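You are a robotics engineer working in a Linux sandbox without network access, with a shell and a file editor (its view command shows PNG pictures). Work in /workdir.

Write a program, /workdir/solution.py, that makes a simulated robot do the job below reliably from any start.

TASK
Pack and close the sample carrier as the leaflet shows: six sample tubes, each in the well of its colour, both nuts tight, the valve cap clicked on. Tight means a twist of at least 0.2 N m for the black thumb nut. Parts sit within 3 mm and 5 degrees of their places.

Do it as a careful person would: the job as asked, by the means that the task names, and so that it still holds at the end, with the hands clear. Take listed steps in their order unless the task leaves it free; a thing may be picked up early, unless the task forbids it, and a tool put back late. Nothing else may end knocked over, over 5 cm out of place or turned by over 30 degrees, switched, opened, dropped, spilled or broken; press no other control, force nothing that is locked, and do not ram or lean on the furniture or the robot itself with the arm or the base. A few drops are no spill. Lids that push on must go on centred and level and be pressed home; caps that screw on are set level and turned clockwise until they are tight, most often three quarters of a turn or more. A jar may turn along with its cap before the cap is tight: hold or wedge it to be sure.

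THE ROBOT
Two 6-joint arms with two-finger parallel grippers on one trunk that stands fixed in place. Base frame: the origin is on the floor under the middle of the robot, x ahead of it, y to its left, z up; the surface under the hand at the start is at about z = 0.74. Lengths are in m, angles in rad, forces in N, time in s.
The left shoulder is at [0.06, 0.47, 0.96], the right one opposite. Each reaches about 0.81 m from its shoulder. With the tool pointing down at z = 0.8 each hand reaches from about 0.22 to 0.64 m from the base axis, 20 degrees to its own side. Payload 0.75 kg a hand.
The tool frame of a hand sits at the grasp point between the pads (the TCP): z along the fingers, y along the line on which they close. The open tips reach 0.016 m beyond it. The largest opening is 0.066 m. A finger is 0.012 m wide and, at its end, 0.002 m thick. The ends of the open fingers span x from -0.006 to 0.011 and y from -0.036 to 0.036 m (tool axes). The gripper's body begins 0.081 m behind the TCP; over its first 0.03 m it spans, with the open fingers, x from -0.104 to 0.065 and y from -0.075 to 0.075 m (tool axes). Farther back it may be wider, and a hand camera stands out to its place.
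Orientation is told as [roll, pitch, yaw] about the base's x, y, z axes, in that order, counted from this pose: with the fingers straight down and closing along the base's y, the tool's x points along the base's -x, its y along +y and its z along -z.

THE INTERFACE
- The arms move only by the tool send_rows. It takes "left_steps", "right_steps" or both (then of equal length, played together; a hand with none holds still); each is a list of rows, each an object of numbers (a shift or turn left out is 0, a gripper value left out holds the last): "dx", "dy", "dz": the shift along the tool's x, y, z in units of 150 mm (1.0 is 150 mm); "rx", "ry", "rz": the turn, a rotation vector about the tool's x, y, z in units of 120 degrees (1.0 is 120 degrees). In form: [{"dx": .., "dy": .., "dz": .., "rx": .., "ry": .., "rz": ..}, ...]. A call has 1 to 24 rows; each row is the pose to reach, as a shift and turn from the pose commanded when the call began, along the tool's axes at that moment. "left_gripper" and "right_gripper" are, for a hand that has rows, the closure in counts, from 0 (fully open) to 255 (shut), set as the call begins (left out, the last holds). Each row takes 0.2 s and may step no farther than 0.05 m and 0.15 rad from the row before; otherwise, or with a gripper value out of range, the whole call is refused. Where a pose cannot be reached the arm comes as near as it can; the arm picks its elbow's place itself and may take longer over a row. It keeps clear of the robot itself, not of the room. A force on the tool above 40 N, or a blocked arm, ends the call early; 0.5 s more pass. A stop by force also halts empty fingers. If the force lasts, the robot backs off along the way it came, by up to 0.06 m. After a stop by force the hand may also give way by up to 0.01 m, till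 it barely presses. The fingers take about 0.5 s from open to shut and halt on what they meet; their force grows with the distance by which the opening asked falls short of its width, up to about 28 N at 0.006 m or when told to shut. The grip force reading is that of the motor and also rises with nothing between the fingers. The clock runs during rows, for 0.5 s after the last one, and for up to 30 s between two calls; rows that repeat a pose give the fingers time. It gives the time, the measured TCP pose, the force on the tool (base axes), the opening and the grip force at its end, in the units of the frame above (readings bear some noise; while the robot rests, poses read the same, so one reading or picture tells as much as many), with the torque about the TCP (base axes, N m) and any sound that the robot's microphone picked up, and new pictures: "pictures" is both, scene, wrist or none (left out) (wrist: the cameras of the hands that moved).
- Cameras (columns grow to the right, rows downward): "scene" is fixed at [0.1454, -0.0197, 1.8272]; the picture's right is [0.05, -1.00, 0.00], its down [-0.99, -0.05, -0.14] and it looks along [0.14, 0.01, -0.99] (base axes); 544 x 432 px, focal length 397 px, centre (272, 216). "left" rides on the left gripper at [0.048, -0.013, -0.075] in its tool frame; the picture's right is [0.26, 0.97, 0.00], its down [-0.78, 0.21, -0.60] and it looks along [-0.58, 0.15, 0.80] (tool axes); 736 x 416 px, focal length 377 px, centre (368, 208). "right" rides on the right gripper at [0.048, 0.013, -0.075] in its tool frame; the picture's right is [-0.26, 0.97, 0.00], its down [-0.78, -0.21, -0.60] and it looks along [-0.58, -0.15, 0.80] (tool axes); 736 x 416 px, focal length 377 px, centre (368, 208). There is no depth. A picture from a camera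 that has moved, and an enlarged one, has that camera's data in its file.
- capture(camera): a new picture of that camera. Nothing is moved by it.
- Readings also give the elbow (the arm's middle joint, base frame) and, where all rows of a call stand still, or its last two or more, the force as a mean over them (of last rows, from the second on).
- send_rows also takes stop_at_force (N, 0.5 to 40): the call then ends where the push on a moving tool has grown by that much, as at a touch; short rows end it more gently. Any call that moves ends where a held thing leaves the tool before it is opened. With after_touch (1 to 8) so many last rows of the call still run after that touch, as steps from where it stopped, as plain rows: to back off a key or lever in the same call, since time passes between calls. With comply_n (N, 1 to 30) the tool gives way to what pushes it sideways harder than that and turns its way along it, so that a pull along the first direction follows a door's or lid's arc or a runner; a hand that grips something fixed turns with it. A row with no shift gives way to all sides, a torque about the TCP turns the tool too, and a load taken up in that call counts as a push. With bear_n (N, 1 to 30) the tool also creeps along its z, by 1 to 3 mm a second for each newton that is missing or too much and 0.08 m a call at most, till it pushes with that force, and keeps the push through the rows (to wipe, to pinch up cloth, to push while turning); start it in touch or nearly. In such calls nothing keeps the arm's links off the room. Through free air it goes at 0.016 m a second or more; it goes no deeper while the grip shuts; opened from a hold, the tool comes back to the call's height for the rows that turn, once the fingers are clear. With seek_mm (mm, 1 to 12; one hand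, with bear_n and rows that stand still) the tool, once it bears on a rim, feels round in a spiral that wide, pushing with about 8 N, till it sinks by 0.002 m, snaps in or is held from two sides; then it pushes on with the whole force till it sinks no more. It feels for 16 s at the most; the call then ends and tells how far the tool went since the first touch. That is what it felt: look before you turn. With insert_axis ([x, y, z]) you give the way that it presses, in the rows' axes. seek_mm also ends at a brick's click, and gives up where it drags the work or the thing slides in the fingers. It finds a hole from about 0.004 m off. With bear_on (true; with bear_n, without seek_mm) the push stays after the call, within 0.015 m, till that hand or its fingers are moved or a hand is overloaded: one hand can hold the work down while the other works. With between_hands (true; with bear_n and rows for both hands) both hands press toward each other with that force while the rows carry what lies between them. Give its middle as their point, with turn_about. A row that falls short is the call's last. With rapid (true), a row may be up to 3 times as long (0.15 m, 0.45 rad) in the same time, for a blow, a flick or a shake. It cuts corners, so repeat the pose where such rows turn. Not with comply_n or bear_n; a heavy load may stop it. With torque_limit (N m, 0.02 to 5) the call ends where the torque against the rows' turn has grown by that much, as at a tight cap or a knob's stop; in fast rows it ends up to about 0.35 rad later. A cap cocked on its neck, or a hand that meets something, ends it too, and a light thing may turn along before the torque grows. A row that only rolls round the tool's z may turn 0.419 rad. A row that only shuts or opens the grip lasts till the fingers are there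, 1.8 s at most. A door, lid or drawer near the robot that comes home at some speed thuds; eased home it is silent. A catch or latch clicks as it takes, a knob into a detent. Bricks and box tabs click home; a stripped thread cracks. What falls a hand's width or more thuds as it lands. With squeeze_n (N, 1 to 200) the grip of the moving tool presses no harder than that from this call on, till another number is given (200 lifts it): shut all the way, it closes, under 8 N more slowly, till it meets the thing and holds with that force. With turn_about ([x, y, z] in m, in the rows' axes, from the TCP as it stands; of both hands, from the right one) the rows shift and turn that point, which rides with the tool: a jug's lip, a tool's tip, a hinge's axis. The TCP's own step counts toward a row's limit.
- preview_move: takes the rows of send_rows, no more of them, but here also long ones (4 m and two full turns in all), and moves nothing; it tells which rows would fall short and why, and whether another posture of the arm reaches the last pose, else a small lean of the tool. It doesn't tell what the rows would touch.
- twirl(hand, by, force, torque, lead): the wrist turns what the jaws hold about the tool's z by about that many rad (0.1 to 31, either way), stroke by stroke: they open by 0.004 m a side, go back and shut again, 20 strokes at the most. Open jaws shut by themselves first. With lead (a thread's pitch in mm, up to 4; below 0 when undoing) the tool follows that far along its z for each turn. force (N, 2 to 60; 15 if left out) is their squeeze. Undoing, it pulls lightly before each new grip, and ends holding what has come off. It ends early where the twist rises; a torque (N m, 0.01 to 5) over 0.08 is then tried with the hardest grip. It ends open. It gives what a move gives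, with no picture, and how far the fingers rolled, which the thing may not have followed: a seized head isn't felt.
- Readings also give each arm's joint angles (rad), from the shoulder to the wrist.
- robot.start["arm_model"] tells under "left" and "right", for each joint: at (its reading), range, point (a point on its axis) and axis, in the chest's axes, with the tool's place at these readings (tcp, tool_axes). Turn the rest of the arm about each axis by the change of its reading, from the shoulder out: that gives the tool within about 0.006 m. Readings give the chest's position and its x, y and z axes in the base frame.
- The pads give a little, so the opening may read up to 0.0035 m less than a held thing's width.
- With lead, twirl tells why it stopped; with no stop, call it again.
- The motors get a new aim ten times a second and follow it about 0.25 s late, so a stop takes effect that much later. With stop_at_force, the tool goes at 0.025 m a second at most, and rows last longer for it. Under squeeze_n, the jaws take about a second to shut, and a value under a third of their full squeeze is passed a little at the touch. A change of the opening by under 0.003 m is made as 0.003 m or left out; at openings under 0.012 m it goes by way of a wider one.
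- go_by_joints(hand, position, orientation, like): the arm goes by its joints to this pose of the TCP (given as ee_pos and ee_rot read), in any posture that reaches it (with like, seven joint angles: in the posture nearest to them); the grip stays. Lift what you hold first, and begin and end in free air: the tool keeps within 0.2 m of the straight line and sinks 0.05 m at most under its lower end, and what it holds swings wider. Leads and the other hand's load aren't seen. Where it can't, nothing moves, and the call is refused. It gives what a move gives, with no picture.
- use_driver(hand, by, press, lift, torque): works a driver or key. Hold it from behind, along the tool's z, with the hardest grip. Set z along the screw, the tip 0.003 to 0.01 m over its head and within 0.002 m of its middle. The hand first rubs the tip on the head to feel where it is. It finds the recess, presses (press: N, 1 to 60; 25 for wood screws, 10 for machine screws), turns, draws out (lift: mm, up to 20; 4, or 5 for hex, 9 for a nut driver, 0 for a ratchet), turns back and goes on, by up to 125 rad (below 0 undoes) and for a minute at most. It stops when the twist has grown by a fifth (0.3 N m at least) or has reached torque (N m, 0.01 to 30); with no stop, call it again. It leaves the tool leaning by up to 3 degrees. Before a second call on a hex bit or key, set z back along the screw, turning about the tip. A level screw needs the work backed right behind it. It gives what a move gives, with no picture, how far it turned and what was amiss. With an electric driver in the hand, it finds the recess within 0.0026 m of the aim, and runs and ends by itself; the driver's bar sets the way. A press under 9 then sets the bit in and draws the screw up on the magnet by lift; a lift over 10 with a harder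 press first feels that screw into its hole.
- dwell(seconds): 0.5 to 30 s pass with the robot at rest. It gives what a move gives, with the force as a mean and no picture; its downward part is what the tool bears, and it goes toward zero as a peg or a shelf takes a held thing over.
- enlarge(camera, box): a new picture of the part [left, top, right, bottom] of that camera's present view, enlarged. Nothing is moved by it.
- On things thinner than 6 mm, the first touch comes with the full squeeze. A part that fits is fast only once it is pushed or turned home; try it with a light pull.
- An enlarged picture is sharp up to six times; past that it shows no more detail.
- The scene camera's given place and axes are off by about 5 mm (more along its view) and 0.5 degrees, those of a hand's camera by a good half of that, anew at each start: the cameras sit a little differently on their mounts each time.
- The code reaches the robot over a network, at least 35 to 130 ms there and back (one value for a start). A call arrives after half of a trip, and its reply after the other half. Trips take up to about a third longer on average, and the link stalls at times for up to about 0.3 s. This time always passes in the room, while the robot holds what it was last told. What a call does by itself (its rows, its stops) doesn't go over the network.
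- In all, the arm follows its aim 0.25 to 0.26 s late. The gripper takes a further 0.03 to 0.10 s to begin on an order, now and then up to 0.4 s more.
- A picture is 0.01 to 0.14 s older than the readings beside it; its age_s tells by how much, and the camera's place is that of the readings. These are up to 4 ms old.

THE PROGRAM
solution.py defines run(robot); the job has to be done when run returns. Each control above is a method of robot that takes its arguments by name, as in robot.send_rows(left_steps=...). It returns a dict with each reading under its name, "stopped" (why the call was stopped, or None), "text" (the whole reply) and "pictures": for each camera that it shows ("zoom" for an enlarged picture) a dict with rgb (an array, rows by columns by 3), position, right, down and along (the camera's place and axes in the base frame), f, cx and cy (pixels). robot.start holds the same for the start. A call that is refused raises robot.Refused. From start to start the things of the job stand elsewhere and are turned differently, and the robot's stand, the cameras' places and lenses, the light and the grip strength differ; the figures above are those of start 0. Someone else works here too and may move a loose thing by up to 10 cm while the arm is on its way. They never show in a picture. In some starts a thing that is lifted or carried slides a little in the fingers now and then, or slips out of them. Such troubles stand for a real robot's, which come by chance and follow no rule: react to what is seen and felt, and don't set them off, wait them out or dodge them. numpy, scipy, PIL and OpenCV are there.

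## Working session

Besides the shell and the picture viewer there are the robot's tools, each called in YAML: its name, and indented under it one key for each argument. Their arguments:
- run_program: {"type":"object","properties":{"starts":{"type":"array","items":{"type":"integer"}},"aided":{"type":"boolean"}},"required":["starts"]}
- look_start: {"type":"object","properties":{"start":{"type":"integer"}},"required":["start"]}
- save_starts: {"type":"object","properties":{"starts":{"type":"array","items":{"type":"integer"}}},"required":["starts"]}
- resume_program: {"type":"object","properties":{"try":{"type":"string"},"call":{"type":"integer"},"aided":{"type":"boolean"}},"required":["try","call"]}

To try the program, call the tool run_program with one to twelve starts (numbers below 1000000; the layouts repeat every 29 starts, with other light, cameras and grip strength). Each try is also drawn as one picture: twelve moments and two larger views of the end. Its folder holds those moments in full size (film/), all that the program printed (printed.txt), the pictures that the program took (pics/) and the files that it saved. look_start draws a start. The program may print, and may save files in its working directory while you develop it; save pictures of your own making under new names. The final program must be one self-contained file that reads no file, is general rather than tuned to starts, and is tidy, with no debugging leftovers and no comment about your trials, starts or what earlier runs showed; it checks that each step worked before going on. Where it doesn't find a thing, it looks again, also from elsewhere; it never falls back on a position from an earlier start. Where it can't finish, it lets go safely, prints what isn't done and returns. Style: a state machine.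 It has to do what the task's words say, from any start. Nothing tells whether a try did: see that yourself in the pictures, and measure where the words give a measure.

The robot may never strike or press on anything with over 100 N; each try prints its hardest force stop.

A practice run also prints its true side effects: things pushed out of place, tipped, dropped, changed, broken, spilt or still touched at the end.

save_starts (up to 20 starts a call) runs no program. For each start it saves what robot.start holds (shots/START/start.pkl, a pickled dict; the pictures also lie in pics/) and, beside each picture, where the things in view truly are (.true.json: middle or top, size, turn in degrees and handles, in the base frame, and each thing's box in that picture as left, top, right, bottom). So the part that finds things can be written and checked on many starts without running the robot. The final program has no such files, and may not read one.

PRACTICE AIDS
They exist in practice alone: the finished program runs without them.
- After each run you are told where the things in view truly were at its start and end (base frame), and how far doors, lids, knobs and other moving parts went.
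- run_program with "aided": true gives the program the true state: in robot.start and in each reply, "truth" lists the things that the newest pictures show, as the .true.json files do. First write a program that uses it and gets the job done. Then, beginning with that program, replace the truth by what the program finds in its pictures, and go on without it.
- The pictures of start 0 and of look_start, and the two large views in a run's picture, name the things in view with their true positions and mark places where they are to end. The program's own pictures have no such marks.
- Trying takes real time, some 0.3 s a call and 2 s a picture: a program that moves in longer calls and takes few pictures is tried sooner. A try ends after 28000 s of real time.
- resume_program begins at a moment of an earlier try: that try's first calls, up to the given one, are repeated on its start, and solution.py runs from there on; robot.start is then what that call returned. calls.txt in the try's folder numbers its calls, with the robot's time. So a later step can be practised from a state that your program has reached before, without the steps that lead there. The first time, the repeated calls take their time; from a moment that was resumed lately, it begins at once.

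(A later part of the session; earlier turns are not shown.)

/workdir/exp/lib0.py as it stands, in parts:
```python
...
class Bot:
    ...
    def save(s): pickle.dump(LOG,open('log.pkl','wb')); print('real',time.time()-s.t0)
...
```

View /workdir/runs/042_start283/film.png

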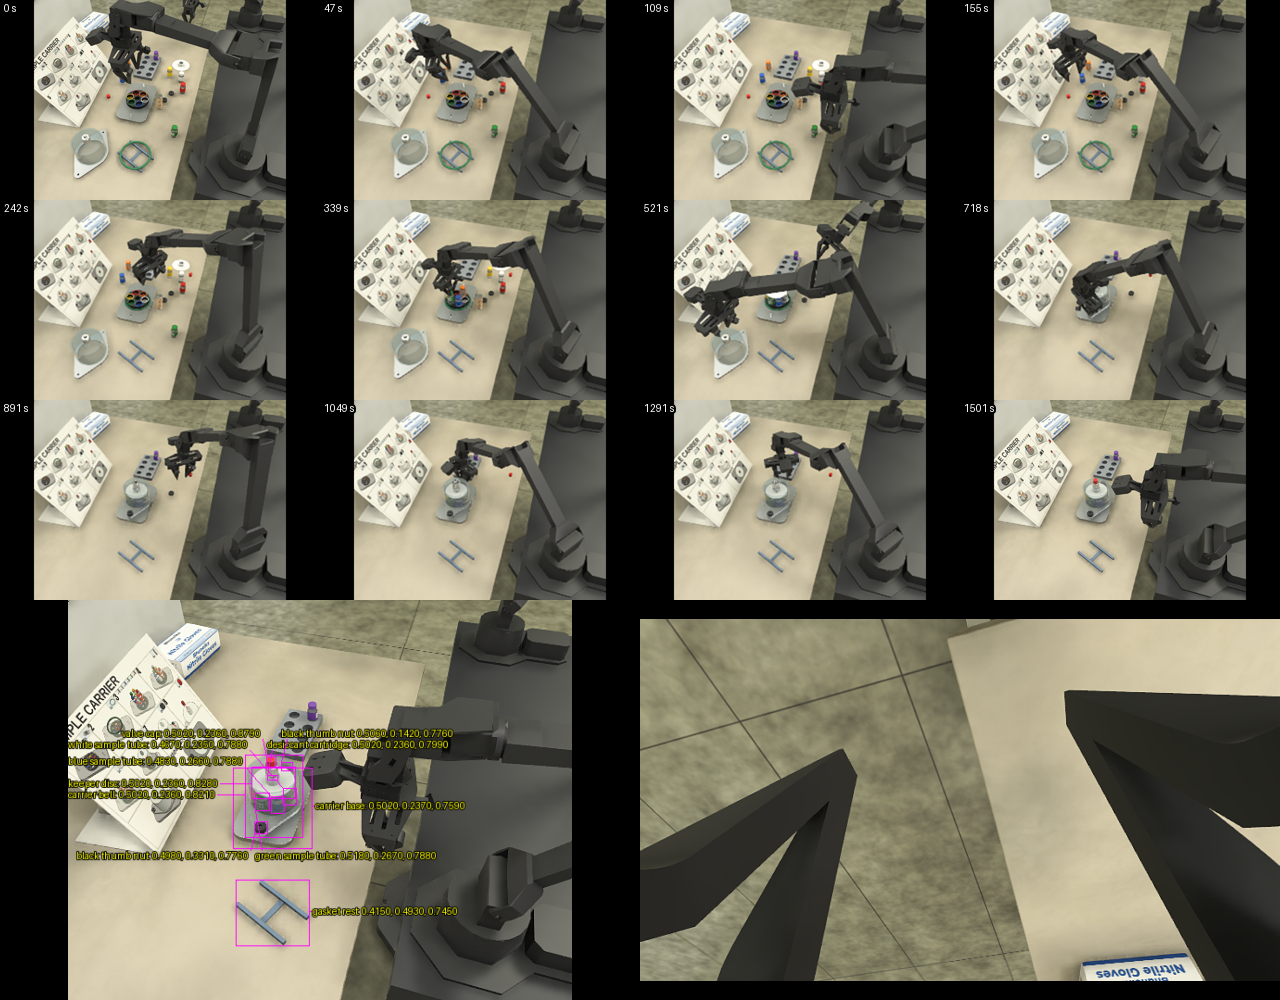

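```bash
cd /workdir && cat > exp/tubes_montage.py <<'E'
import sys, glob, json, cv2, numpy as np
from PIL import Image, ImageDraw
run, starts = sys.argv[1], sys.argv[2:]
H = dict(red=(0,5), orange=(8,18), yellow=(22,34), green=(50,85), blue=(98,118))
tiles=[]
for s in starts:
    best=None
    files=sorted(glob.glob(f'runs/{run}_start{s}/pics/*.png'), key=lambda f:int(f.split('/')[-1].split('_')[0]))
    for f in files[40:]:
        im=cv2.imread(f); hsv=cv2.cvtColor(im,cv2.COLOR_BGR2HSV)
        ok=(hsv[...,1]>150)&(hsv[...,2]>70)
        cs=[];n=[]
        for k,(a,b) in H.items():
            m=(ok&(((hsv[...,0]>=a)&(hsv[...,0]<=b))|((hsv[...,0]>174) if k=='red' else False))).astype(np.uint8)
            m=cv2.morphologyEx(m,cv2.MORPH_OPEN,np.ones((11,11),np.uint8))
            c,l,st,ce=cv2.connectedComponentsWithStats(m)
            if c<2: break
            i=1+st[1:,4].argmax(); cs.append(ce[i]); n.append(st[i,4])
        if len(cs)==5:
            spread=np.ptp(cs,axis=0).max()
            score=min(n)/max(spread,1)
            if best is None or score>best[0]: best=(score,f,np.mean(cs,0),spread)
    _,f,c,sp=best
    r=int(sp*1.0)+30
    t=Image.open(f).convert('RGB').crop((int(c[0]-r),int(c[1]-r),int(c[0]+r),int(c[1]+r))).resize((320,320))
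    ImageDraw.Draw(t).text((5,5),s+' '+f.split('/')[-1],fill=(255,0,255)); tiles.append(t)
M=Image.new('RGB',(1600,320*((len(tiles)+4)//5)))
for i,t in enumerate(tiles): M.paste(t,((i%5)*320,(i//5)*320))
M.save(f'm{run}_tubes.png')
E
python3 exp/tubes_montage.py 042 279 280 281 282 283 284 285 286 287 288
```

```text
Traceback (most recent call last):
  File "/workdir/exp/tubes_montage.py", line 23, in <module>
    _,f,c,sp=best
    ^^^^^^^^
TypeError: cannot unpack non-iterable NoneType object
```

View /workdir/m042_tubes.png

```text
The path /workdir/m042_tubes.png does not exist. Please provide a valid path.
```

```bash
cd /workdir && sed -i 's/hsv\[...,1\]>150/hsv[...,1]>105/; s/hsv\[...,2\]>70/hsv[...,2]>50/; s/(11,11)/(7,7)/; s/orange=(8,18), yellow=(22,34), green=(50,85), blue=(98,118)/orange=(8,18), yellow=(20,36), green=(45,88), blue=(95,122)/' exp/tubes_montage.py && python3 exp/tubes_montage.py 042 279 280 281 282 283 284 285 286 287 288
```

```text
(no output)
```

View /workdir/m042_tubes.png

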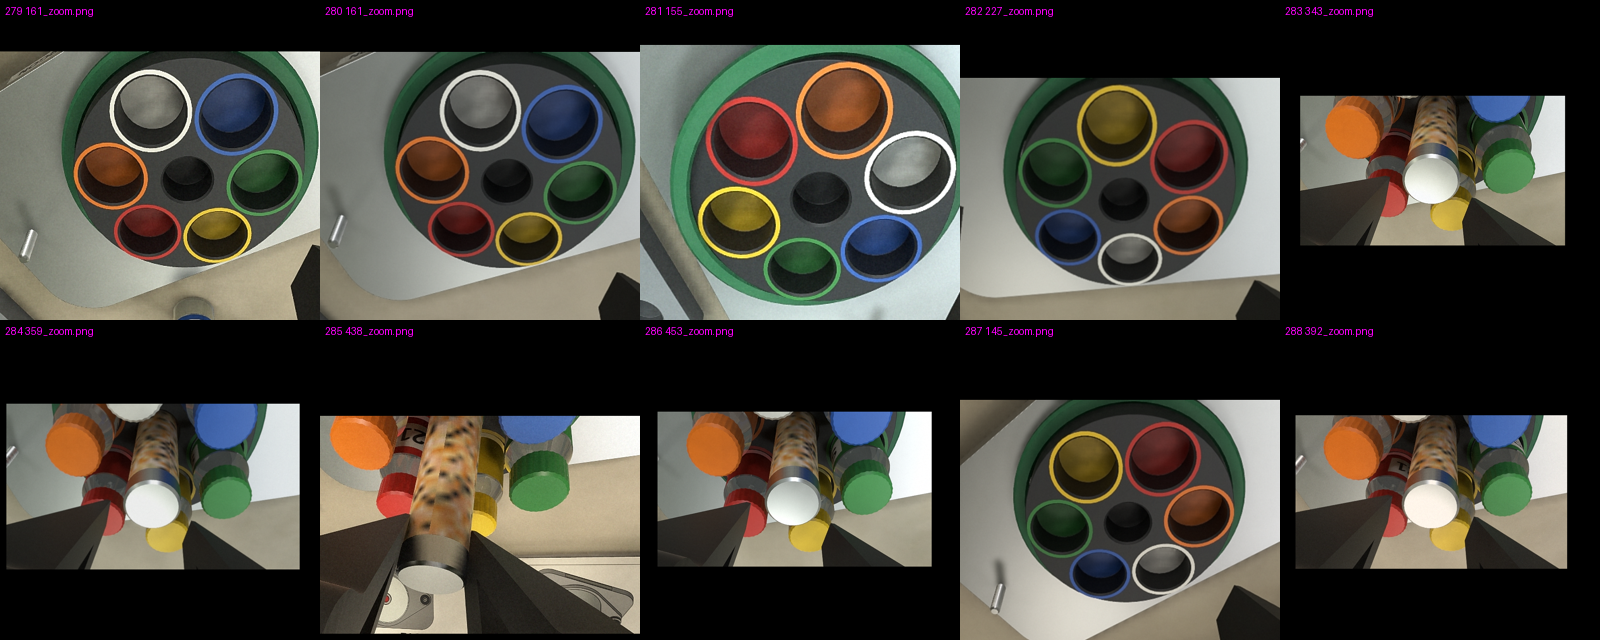

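```bash
cd /workdir && sed -i 's/if best is None or score>best\[0\]: best/if min(n)>900 and spread<520: best/' exp/tubes_montage.py && python3 exp/tubes_montage.py 042 279 280 281 282 283 284 285 286 287 288
```

```text
(no output)
```

View /workdir/m042_tubes.png

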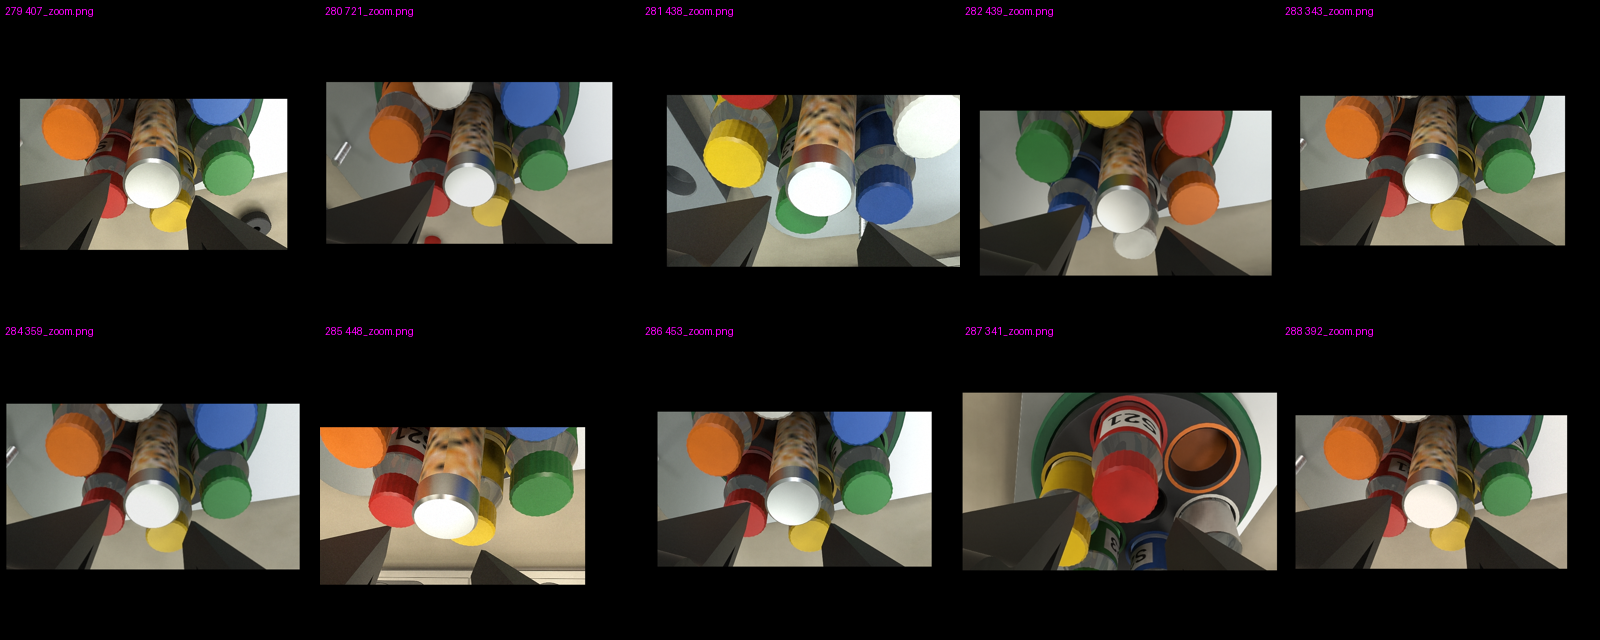

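run_program:
  starts: [261,264,265,266,289]

```text
start 261: the program ran to its end; ended at 1519 s after 733 calls; force stops 0; side effects: none; picture: runs/043_start261/film.png
truly, at the start (base frame, m): carrier base middle [0.45, 0.095, 0.759], turned -89.0 degrees; gasket ring middle [0.308, 0.365, 0.753], turned -83.0 degrees; desiccant cartridge middle [0.57, -0.062, 0.782], turned 62.0 degrees; keeper disc middle [0.29, -0.192, 0.75], turned 50.0 degrees; carrier bell middle [0.505, 0.36, 0.801], turned -104.0 degrees; red sample tube middle [0.64, -0.261, 0.771], turned 172.0 degrees; yellow sample tube middle [0.452, -0.057, 0.771], turned -57.0 degrees; green sample tube middle [0.588, -0.016, 0.771], turned 6.0 degrees; blue sample tube middle [0.323, -0.033, 0.771], turned 40.0 degrees; white sample tube middle [0.589, -0.176, 0.771], turned -116.0 degrees; orange sample tube middle [0.337, 0.066, 0.771], turned -87.0 degrees; black thumb nut middle [0.268, 0.039, 0.747], turned 22.0 degrees; black thumb nut middle [0.569, 0.103, 0.747], turned 38.0 degrees; purple sample tube middle [0.459, -0.231, 0.775], turned -61.0 degrees; sample holder middle [0.485, -0.165, 0.749], turned -90.0 degrees; gasket rest middle [0.308, 0.365, 0.745], turned -83.0 degrees
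truly, at the end (base frame, m): carrier base middle [0.447, 0.093, 0.759], turned -88.0 degrees; gasket ring middle [0.447, 0.093, 0.758], turned -117.0 degrees; desiccant cartridge middle [0.447, 0.093, 0.799], turned 143.0 degrees; keeper disc middle [0.446, 0.093, 0.828], turned 81.0 degrees; carrier bell middle [0.447, 0.093, 0.822], turned -88.0 degrees; red sample tube middle [0.465, 0.064, 0.788], turned -88.0 degrees; yellow sample tube middle [0.481, 0.094, 0.788], turned -37.0 degrees; green sample tube middle [0.463, 0.124, 0.788], turned -64.0 degrees; white sample tube middle [0.411, 0.092, 0.788], turned -65.0 degrees; orange sample tube middle [0.43, 0.063, 0.788], turned -75.0 degrees; black thumb nut middle [0.443, 0.188, 0.776], turned 82.0 degrees; black thumb nut middle [0.45, -0.002, 0.776], turned -70.0 degrees; valve cap middle [0.447, 0.093, 0.879], turned 41.0 degrees; gasket rest middle [0.305, 0.366, 0.745], turned -85.0 degrees; purple sample tube middle [0.459, -0.231, 0.775], turned -61.0 degrees
The carrier is packed and closed.

start 264: the program ran to its end; ended at 1595 s after 758 calls; force stops 0; side effects: none; picture: runs/043_start264/film.png
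truly, at the start (base frame, m): carrier base middle [0.476, 0.185, 0.759], turned -105.0 degrees; gasket ring middle [0.351, 0.457, 0.753], turned -98.0 degrees; desiccant cartridge middle [0.642, -0.129, 0.782], turned -60.0 degrees; keeper disc middle [0.394, -0.037, 0.75], turned -79.0 degrees; carrier bell middle [0.534, 0.474, 0.801], turned -81.0 degrees; red sample tube middle [0.645, 0.062, 0.771], turned 11.0 degrees; yellow sample tube middle [0.603, -0.214, 0.771], turned -95.0 degrees; green sample tube middle [0.644, 0.126, 0.771], turned 101.0 degrees; blue sample tube middle [0.439, -0.161, 0.771], turned 168.0 degrees; white sample tube middle [0.295, 0.111, 0.771], turned -173.0 degrees; orange sample tube middle [0.385, -0.167, 0.771], turned -171.0 degrees; black thumb nut middle [0.402, 0.347, 0.747], turned -27.0 degrees; black thumb nut middle [0.613, 0.308, 0.747], turned 118.0 degrees; valve cap middle [0.351, 0.086, 0.748], turned -152.0 degrees; gasket rest middle [0.351, 0.457, 0.745], turned -98.0 degrees; purple sample tube middle [0.509, -0.131, 0.775], turned -61.0 degrees
truly, at the end (base frame, m): carrier base middle [0.475, 0.187, 0.759], turned -103.0 degrees; gasket ring middle [0.475, 0.187, 0.758], turned -98.0 degrees; desiccant cartridge middle [0.475, 0.187, 0.799], turned -29.0 degrees; keeper disc middle [0.474, 0.187, 0.828], turned -57.0 degrees; carrier bell middle [0.475, 0.187, 0.821], turned -103.0 degrees; red sample tube middle [0.485, 0.154, 0.788], turned -67.0 degrees; green sample tube middle [0.498, 0.213, 0.788], turned 63.0 degrees; white sample tube middle [0.44, 0.195, 0.788], turned -152.0 degrees; orange sample tube middle [0.451, 0.162, 0.788], turned -139.0 degrees; black thumb nut middle [0.497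, 0.28, 0.776], turned -77.0 degrees; black thumb nut middle [0.453, 0.095, 0.776], turned 54.0 degrees; valve cap middle [0.475, 0.187, 0.879], turned -132.0 degrees; gasket rest middle [0.348, 0.46, 0.745], turned -102.0 degrees
The carrier is packed and closed.

start 265: the program ran to its end; ended at 1667 s after 880 calls; force stops 0; side effects: none; picture: runs/043_start265/film.png
truly, at the start (base frame, m): carrier base middle [0.5, 0.04, 0.759], turned -90.0 degrees; gasket ring middle [0.392, 0.327, 0.753], turned -75.0 degrees; desiccant cartridge middle [0.62, -0.059, 0.782], turned -136.0 degrees; keeper disc middle [0.401, -0.317, 0.75], turned -108.0 degrees; carrier bell middle [0.567, 0.34, 0.801], turned -85.0 degrees; red sample tube middle [0.502, -0.419, 0.771], turned 94.0 degrees; yellow sample tube middle [0.524, -0.145, 0.771], turned 22.0 degrees; green sample tube middle [0.706, -0.319, 0.771], turned 151.0 degrees; blue sample tube middle [0.372, 0.027, 0.771], turned -153.0 degrees; white sample tube middle [0.303, -0.195, 0.771], turned 57.0 degrees; orange sample tube middle [0.368, -0.182, 0.771], turned 174.0 degrees; black thumb nut middle [0.363, 0.105, 0.747], turned -7.0 degrees; black thumb nut middle [0.292, 0.196, 0.747], turned -124.0 degrees; valve cap middle [0.359, -0.084, 0.748], turned -154.0 degrees; purple sample tube middle [0.559, -0.256, 0.775], turned -64.0 degrees; sample holder middle [0.588, -0.192, 0.749], turned -93.0 degrees
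truly, at the end (base frame, m): carrier base middle [0.497, 0.04, 0.759], turned -90.0 degrees; gasket ring middle [0.497, 0.04, 0.758], turned -41.0 degrees; keeper disc middle [0.496, 0.039, 0.828], turned -7.0 degrees; carrier bell middle [0.497, 0.039, 0.822], turned -90.0 degrees; red sample tube middle [0.514, 0.01, 0.788], turned 154.0 degrees; blue sample tube middle [0.479, 0.07, 0.788], turned -143.0 degrees; white sample tube middle [0.462, 0.04, 0.788], turned 98.0 degrees; orange sample tube middle [0.479, 0.01, 0.788], turned -161.0 degrees; black thumb nut middle [0.496, -0.055, 0.776], turned -176.0 degrees; black thumb nut middle [0.497, 0.135, 0.776], turned -113.0 degrees; valve cap middle [0.497, 0.039, 0.879], turned -145.0 degrees; gasket rest middle [0.389, 0.328, 0.745], turned -78.0 degrees
Setback in PICK: the keeper is not where it was seen
The carrier is packed and closed.

start 266: the program ran to its end; ended at 2141 s after 1053 calls; force stops 0; side effects: none; picture: runs/043_start266/film.png
truly, at the start (base frame, m): carrier base middle [0.605, 0.187, 0.759], turned -102.0 degrees; gasket ring middle [0.405, 0.483, 0.753], turned -81.0 degrees; desiccant cartridge middle [0.688, -0.089, 0.782], turned 117.0 degrees; keeper disc middle [0.396, 0.045, 0.75], turned -28.0 degrees; carrier bell middle [0.611, 0.513, 0.801], turned -83.0 degrees; red sample tube middle [0.65, -0.23, 0.771], turned 9.0 degrees; yellow sample tube middle [0.431, -0.186, 0.771], turned -142.0 degrees; green sample tube middle [0.702, -0.197, 0.771], turned -61.0 degrees; blue sample tube middle [0.584, -0.209, 0.771], turned -161.0 degrees; white sample tube middle [0.403, -0.096, 0.771], turned -135.0 degrees; orange sample tube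 middle [0.349, -0.057, 0.771], turned 45.0 degrees; black thumb nut middle [0.47, 0.324, 0.747], turned -93.0 degrees; black thumb nut middle [0.37, 0.375, 0.747], turned 145.0 degrees; valve cap middle [0.475, 0.182, 0.748], turned 139.0 degrees; gasket rest middle [0.405, 0.483, 0.745], turned -81.0 degrees
truly, at the end (base frame, m): carrier base middle [0.461, 0.268, 0.759], turned -44.0 degrees; gasket ring middle [0.462, 0.269, 0.758], turned 13.0 degrees; desiccant cartridge middle [0.461, 0.268, 0.799], turned 136.0 degrees; keeper disc middle [0.461, 0.269, 0.828], turned 50.0 degrees; carrier bell middle [0.462, 0.269, 0.821], turned -44.0 degrees; red sample tube middle [0.495, 0.26, 0.788], turned 176.0 degrees; blue sample tube middle [0.427, 0.277, 0.788], turned -62.0 degrees; white sample tube middle [0.437, 0.243, 0.788], turned -56.0 degrees; orange sample tube middle [0.471, 0.234, 0.788], turned 141.0 degrees; black thumb nut middle [0.53, 0.203, 0.776], turned 124.0 degrees; black thumb nut middle [0.392, 0.334, 0.776], turned -117.0 degrees; valve cap middle [0.462, 0.268, 0.879], turned 139.0 degrees; gasket rest middle [0.401, 0.484, 0.745], turned -83.0 degrees
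Setback in PICK: the first nut is not where it was seen
The carrier is packed and closed.

start 289: the program ran to its end; ended at 1807 s after 899 calls; force stops 0; side effects: none; picture: runs/043_start289/film.png
truly, at the start (base frame, m): carrier base middle [0.471, 0.173, 0.759], turned 88.0 degrees; gasket ring middle [0.381, 0.387, 0.753], turned -94.0 degrees; desiccant cartridge middle [0.639, -0.228, 0.782], turned 159.0 degrees; keeper disc middle [0.332, -0.107, 0.75], turned -10.0 degrees; carrier bell middle [0.576, 0.445, 0.801], turned 175.0 degrees; red sample tube middle [0.615, 0.02, 0.771], turned -14.0 degrees; yellow sample tube middle [0.337, 0.06, 0.771], turned 2.0 degrees; green sample tube middle [0.292, 0.196, 0.771], turned 160.0 degrees; blue sample tube middle [0.425, 0.018, 0.771], turned 165.0 degrees; white sample tube middle [0.632, -0.172, 0.771], turned -143.0 degrees; orange sample tube middle [0.428, -0.131, 0.771], turned -81.0 degrees; black thumb nut middle [0.458, 0.551, 0.747], turned 146.0 degrees; black thumb nut middle [0.598, 0.141, 0.747], turned -152.0 degrees; valve cap middle [0.318, 0.286, 0.748], turned -25.0 degrees; gasket rest middle [0.381, 0.387, 0.745], turned -94.0 degrees; purple sample tube middle [0.509, -0.181, 0.775], turned -61.0 degrees
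truly, at the end (base frame, m): carrier base middle [0.469, 0.174, 0.759], turned 88.0 degrees; gasket ring middle [0.469, 0.174, 0.758], turned -111.0 degrees; desiccant cartridge middle [0.469, 0.174, 0.799], turned -121.0 degrees; keeper disc middle [0.468, 0.174, 0.828], turned 40.0 degrees; carrier bell middle [0.47, 0.175, 0.821], turned 88.0 degrees; red sample tube middle [0.452, 0.205, 0.788], turned 76.0 degrees; yellow sample tube middle [0.434, 0.175, 0.788], turned -38.0 degrees; blue sample tube middle [0.486, 0.144, 0.788], turned -154.0 degrees; orange sample tube middle [0.487, 0.204, 0.788], turned -31.0 degrees; black thumb nut middle [0.472, 0.269, 0.776], turned 55.0 degrees; black thumb nut middle [0.466, 0.079, 0.776], turned -179.0 degrees; valve cap middle [0.47, 0.174, 0.879], turned -25.0 degrees; gasket rest middle [0.378, 0.387, 0.745], turned -93.0 degrees
Setback in PICK: the bell is not where it was seen
The carrier is packed and closed.
```

```bash
cd /workdir && python3 - <<'E'
from PIL import Image, ImageDraw
import glob
fs=sorted(glob.glob('runs/042_start285/pics/*.png'), key=lambda f:int(f.split('/')[-1].split('_')[0]))
fs=[f for f in fs if 330<int(f.split('/')[-1].split('_')[0])<500][-20:]
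M=Image.new('RGB',(1600,4*200))
for i,f in enumerate(fs):
    t=Image.open(f).convert('RGB').resize((320,200)); ImageDraw.Draw(t).text((4,4),f.split('/')[-1],fill=(255,0,255)); M.paste(t,((i%5)*320,(i//5)*200))
M.save('m285.png')
E
```

```text
(no output)
```

View /workdir/m285.png

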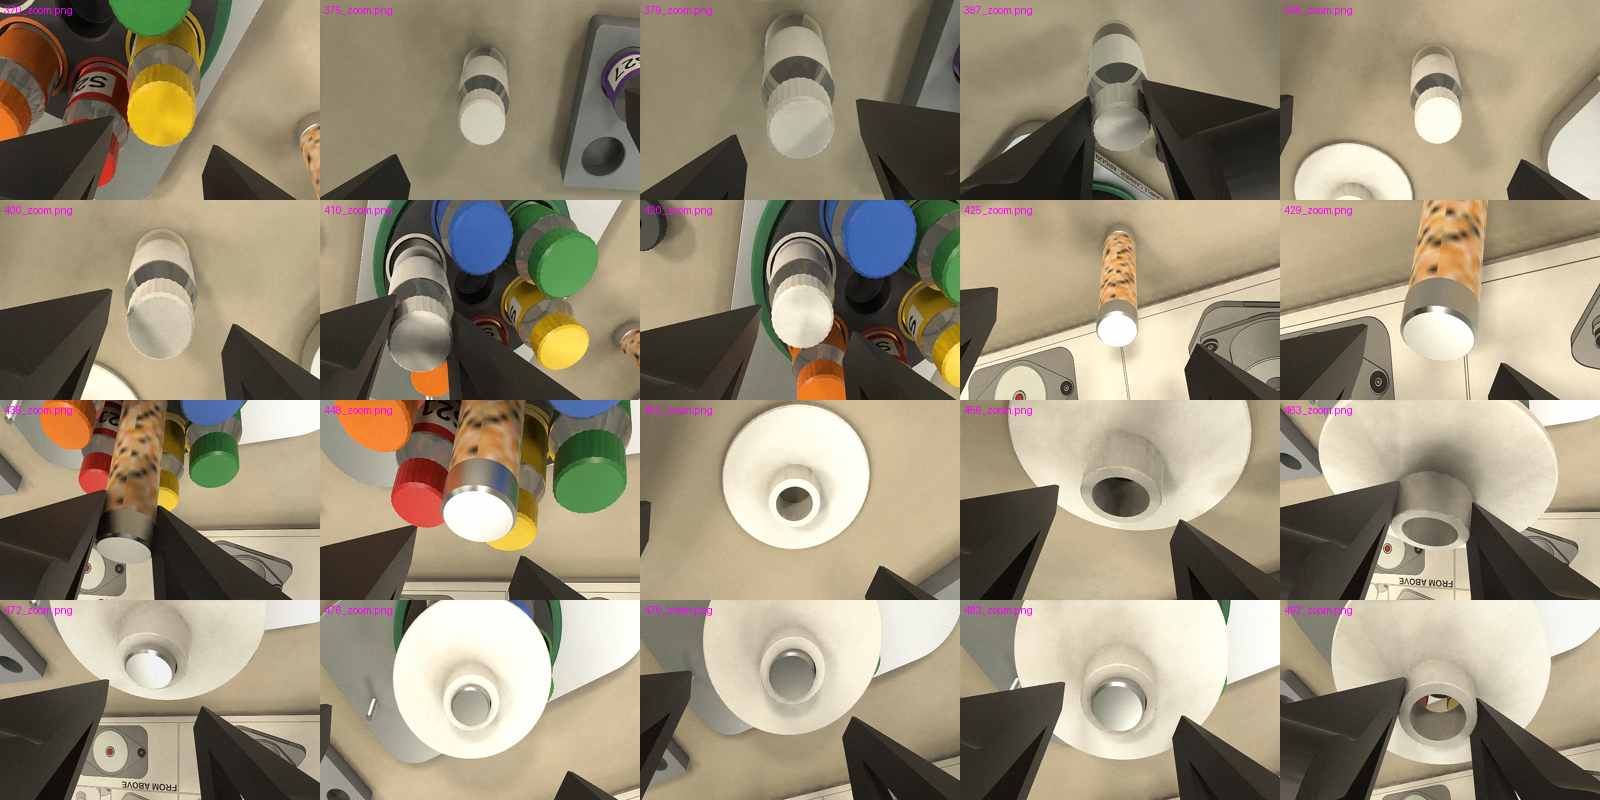

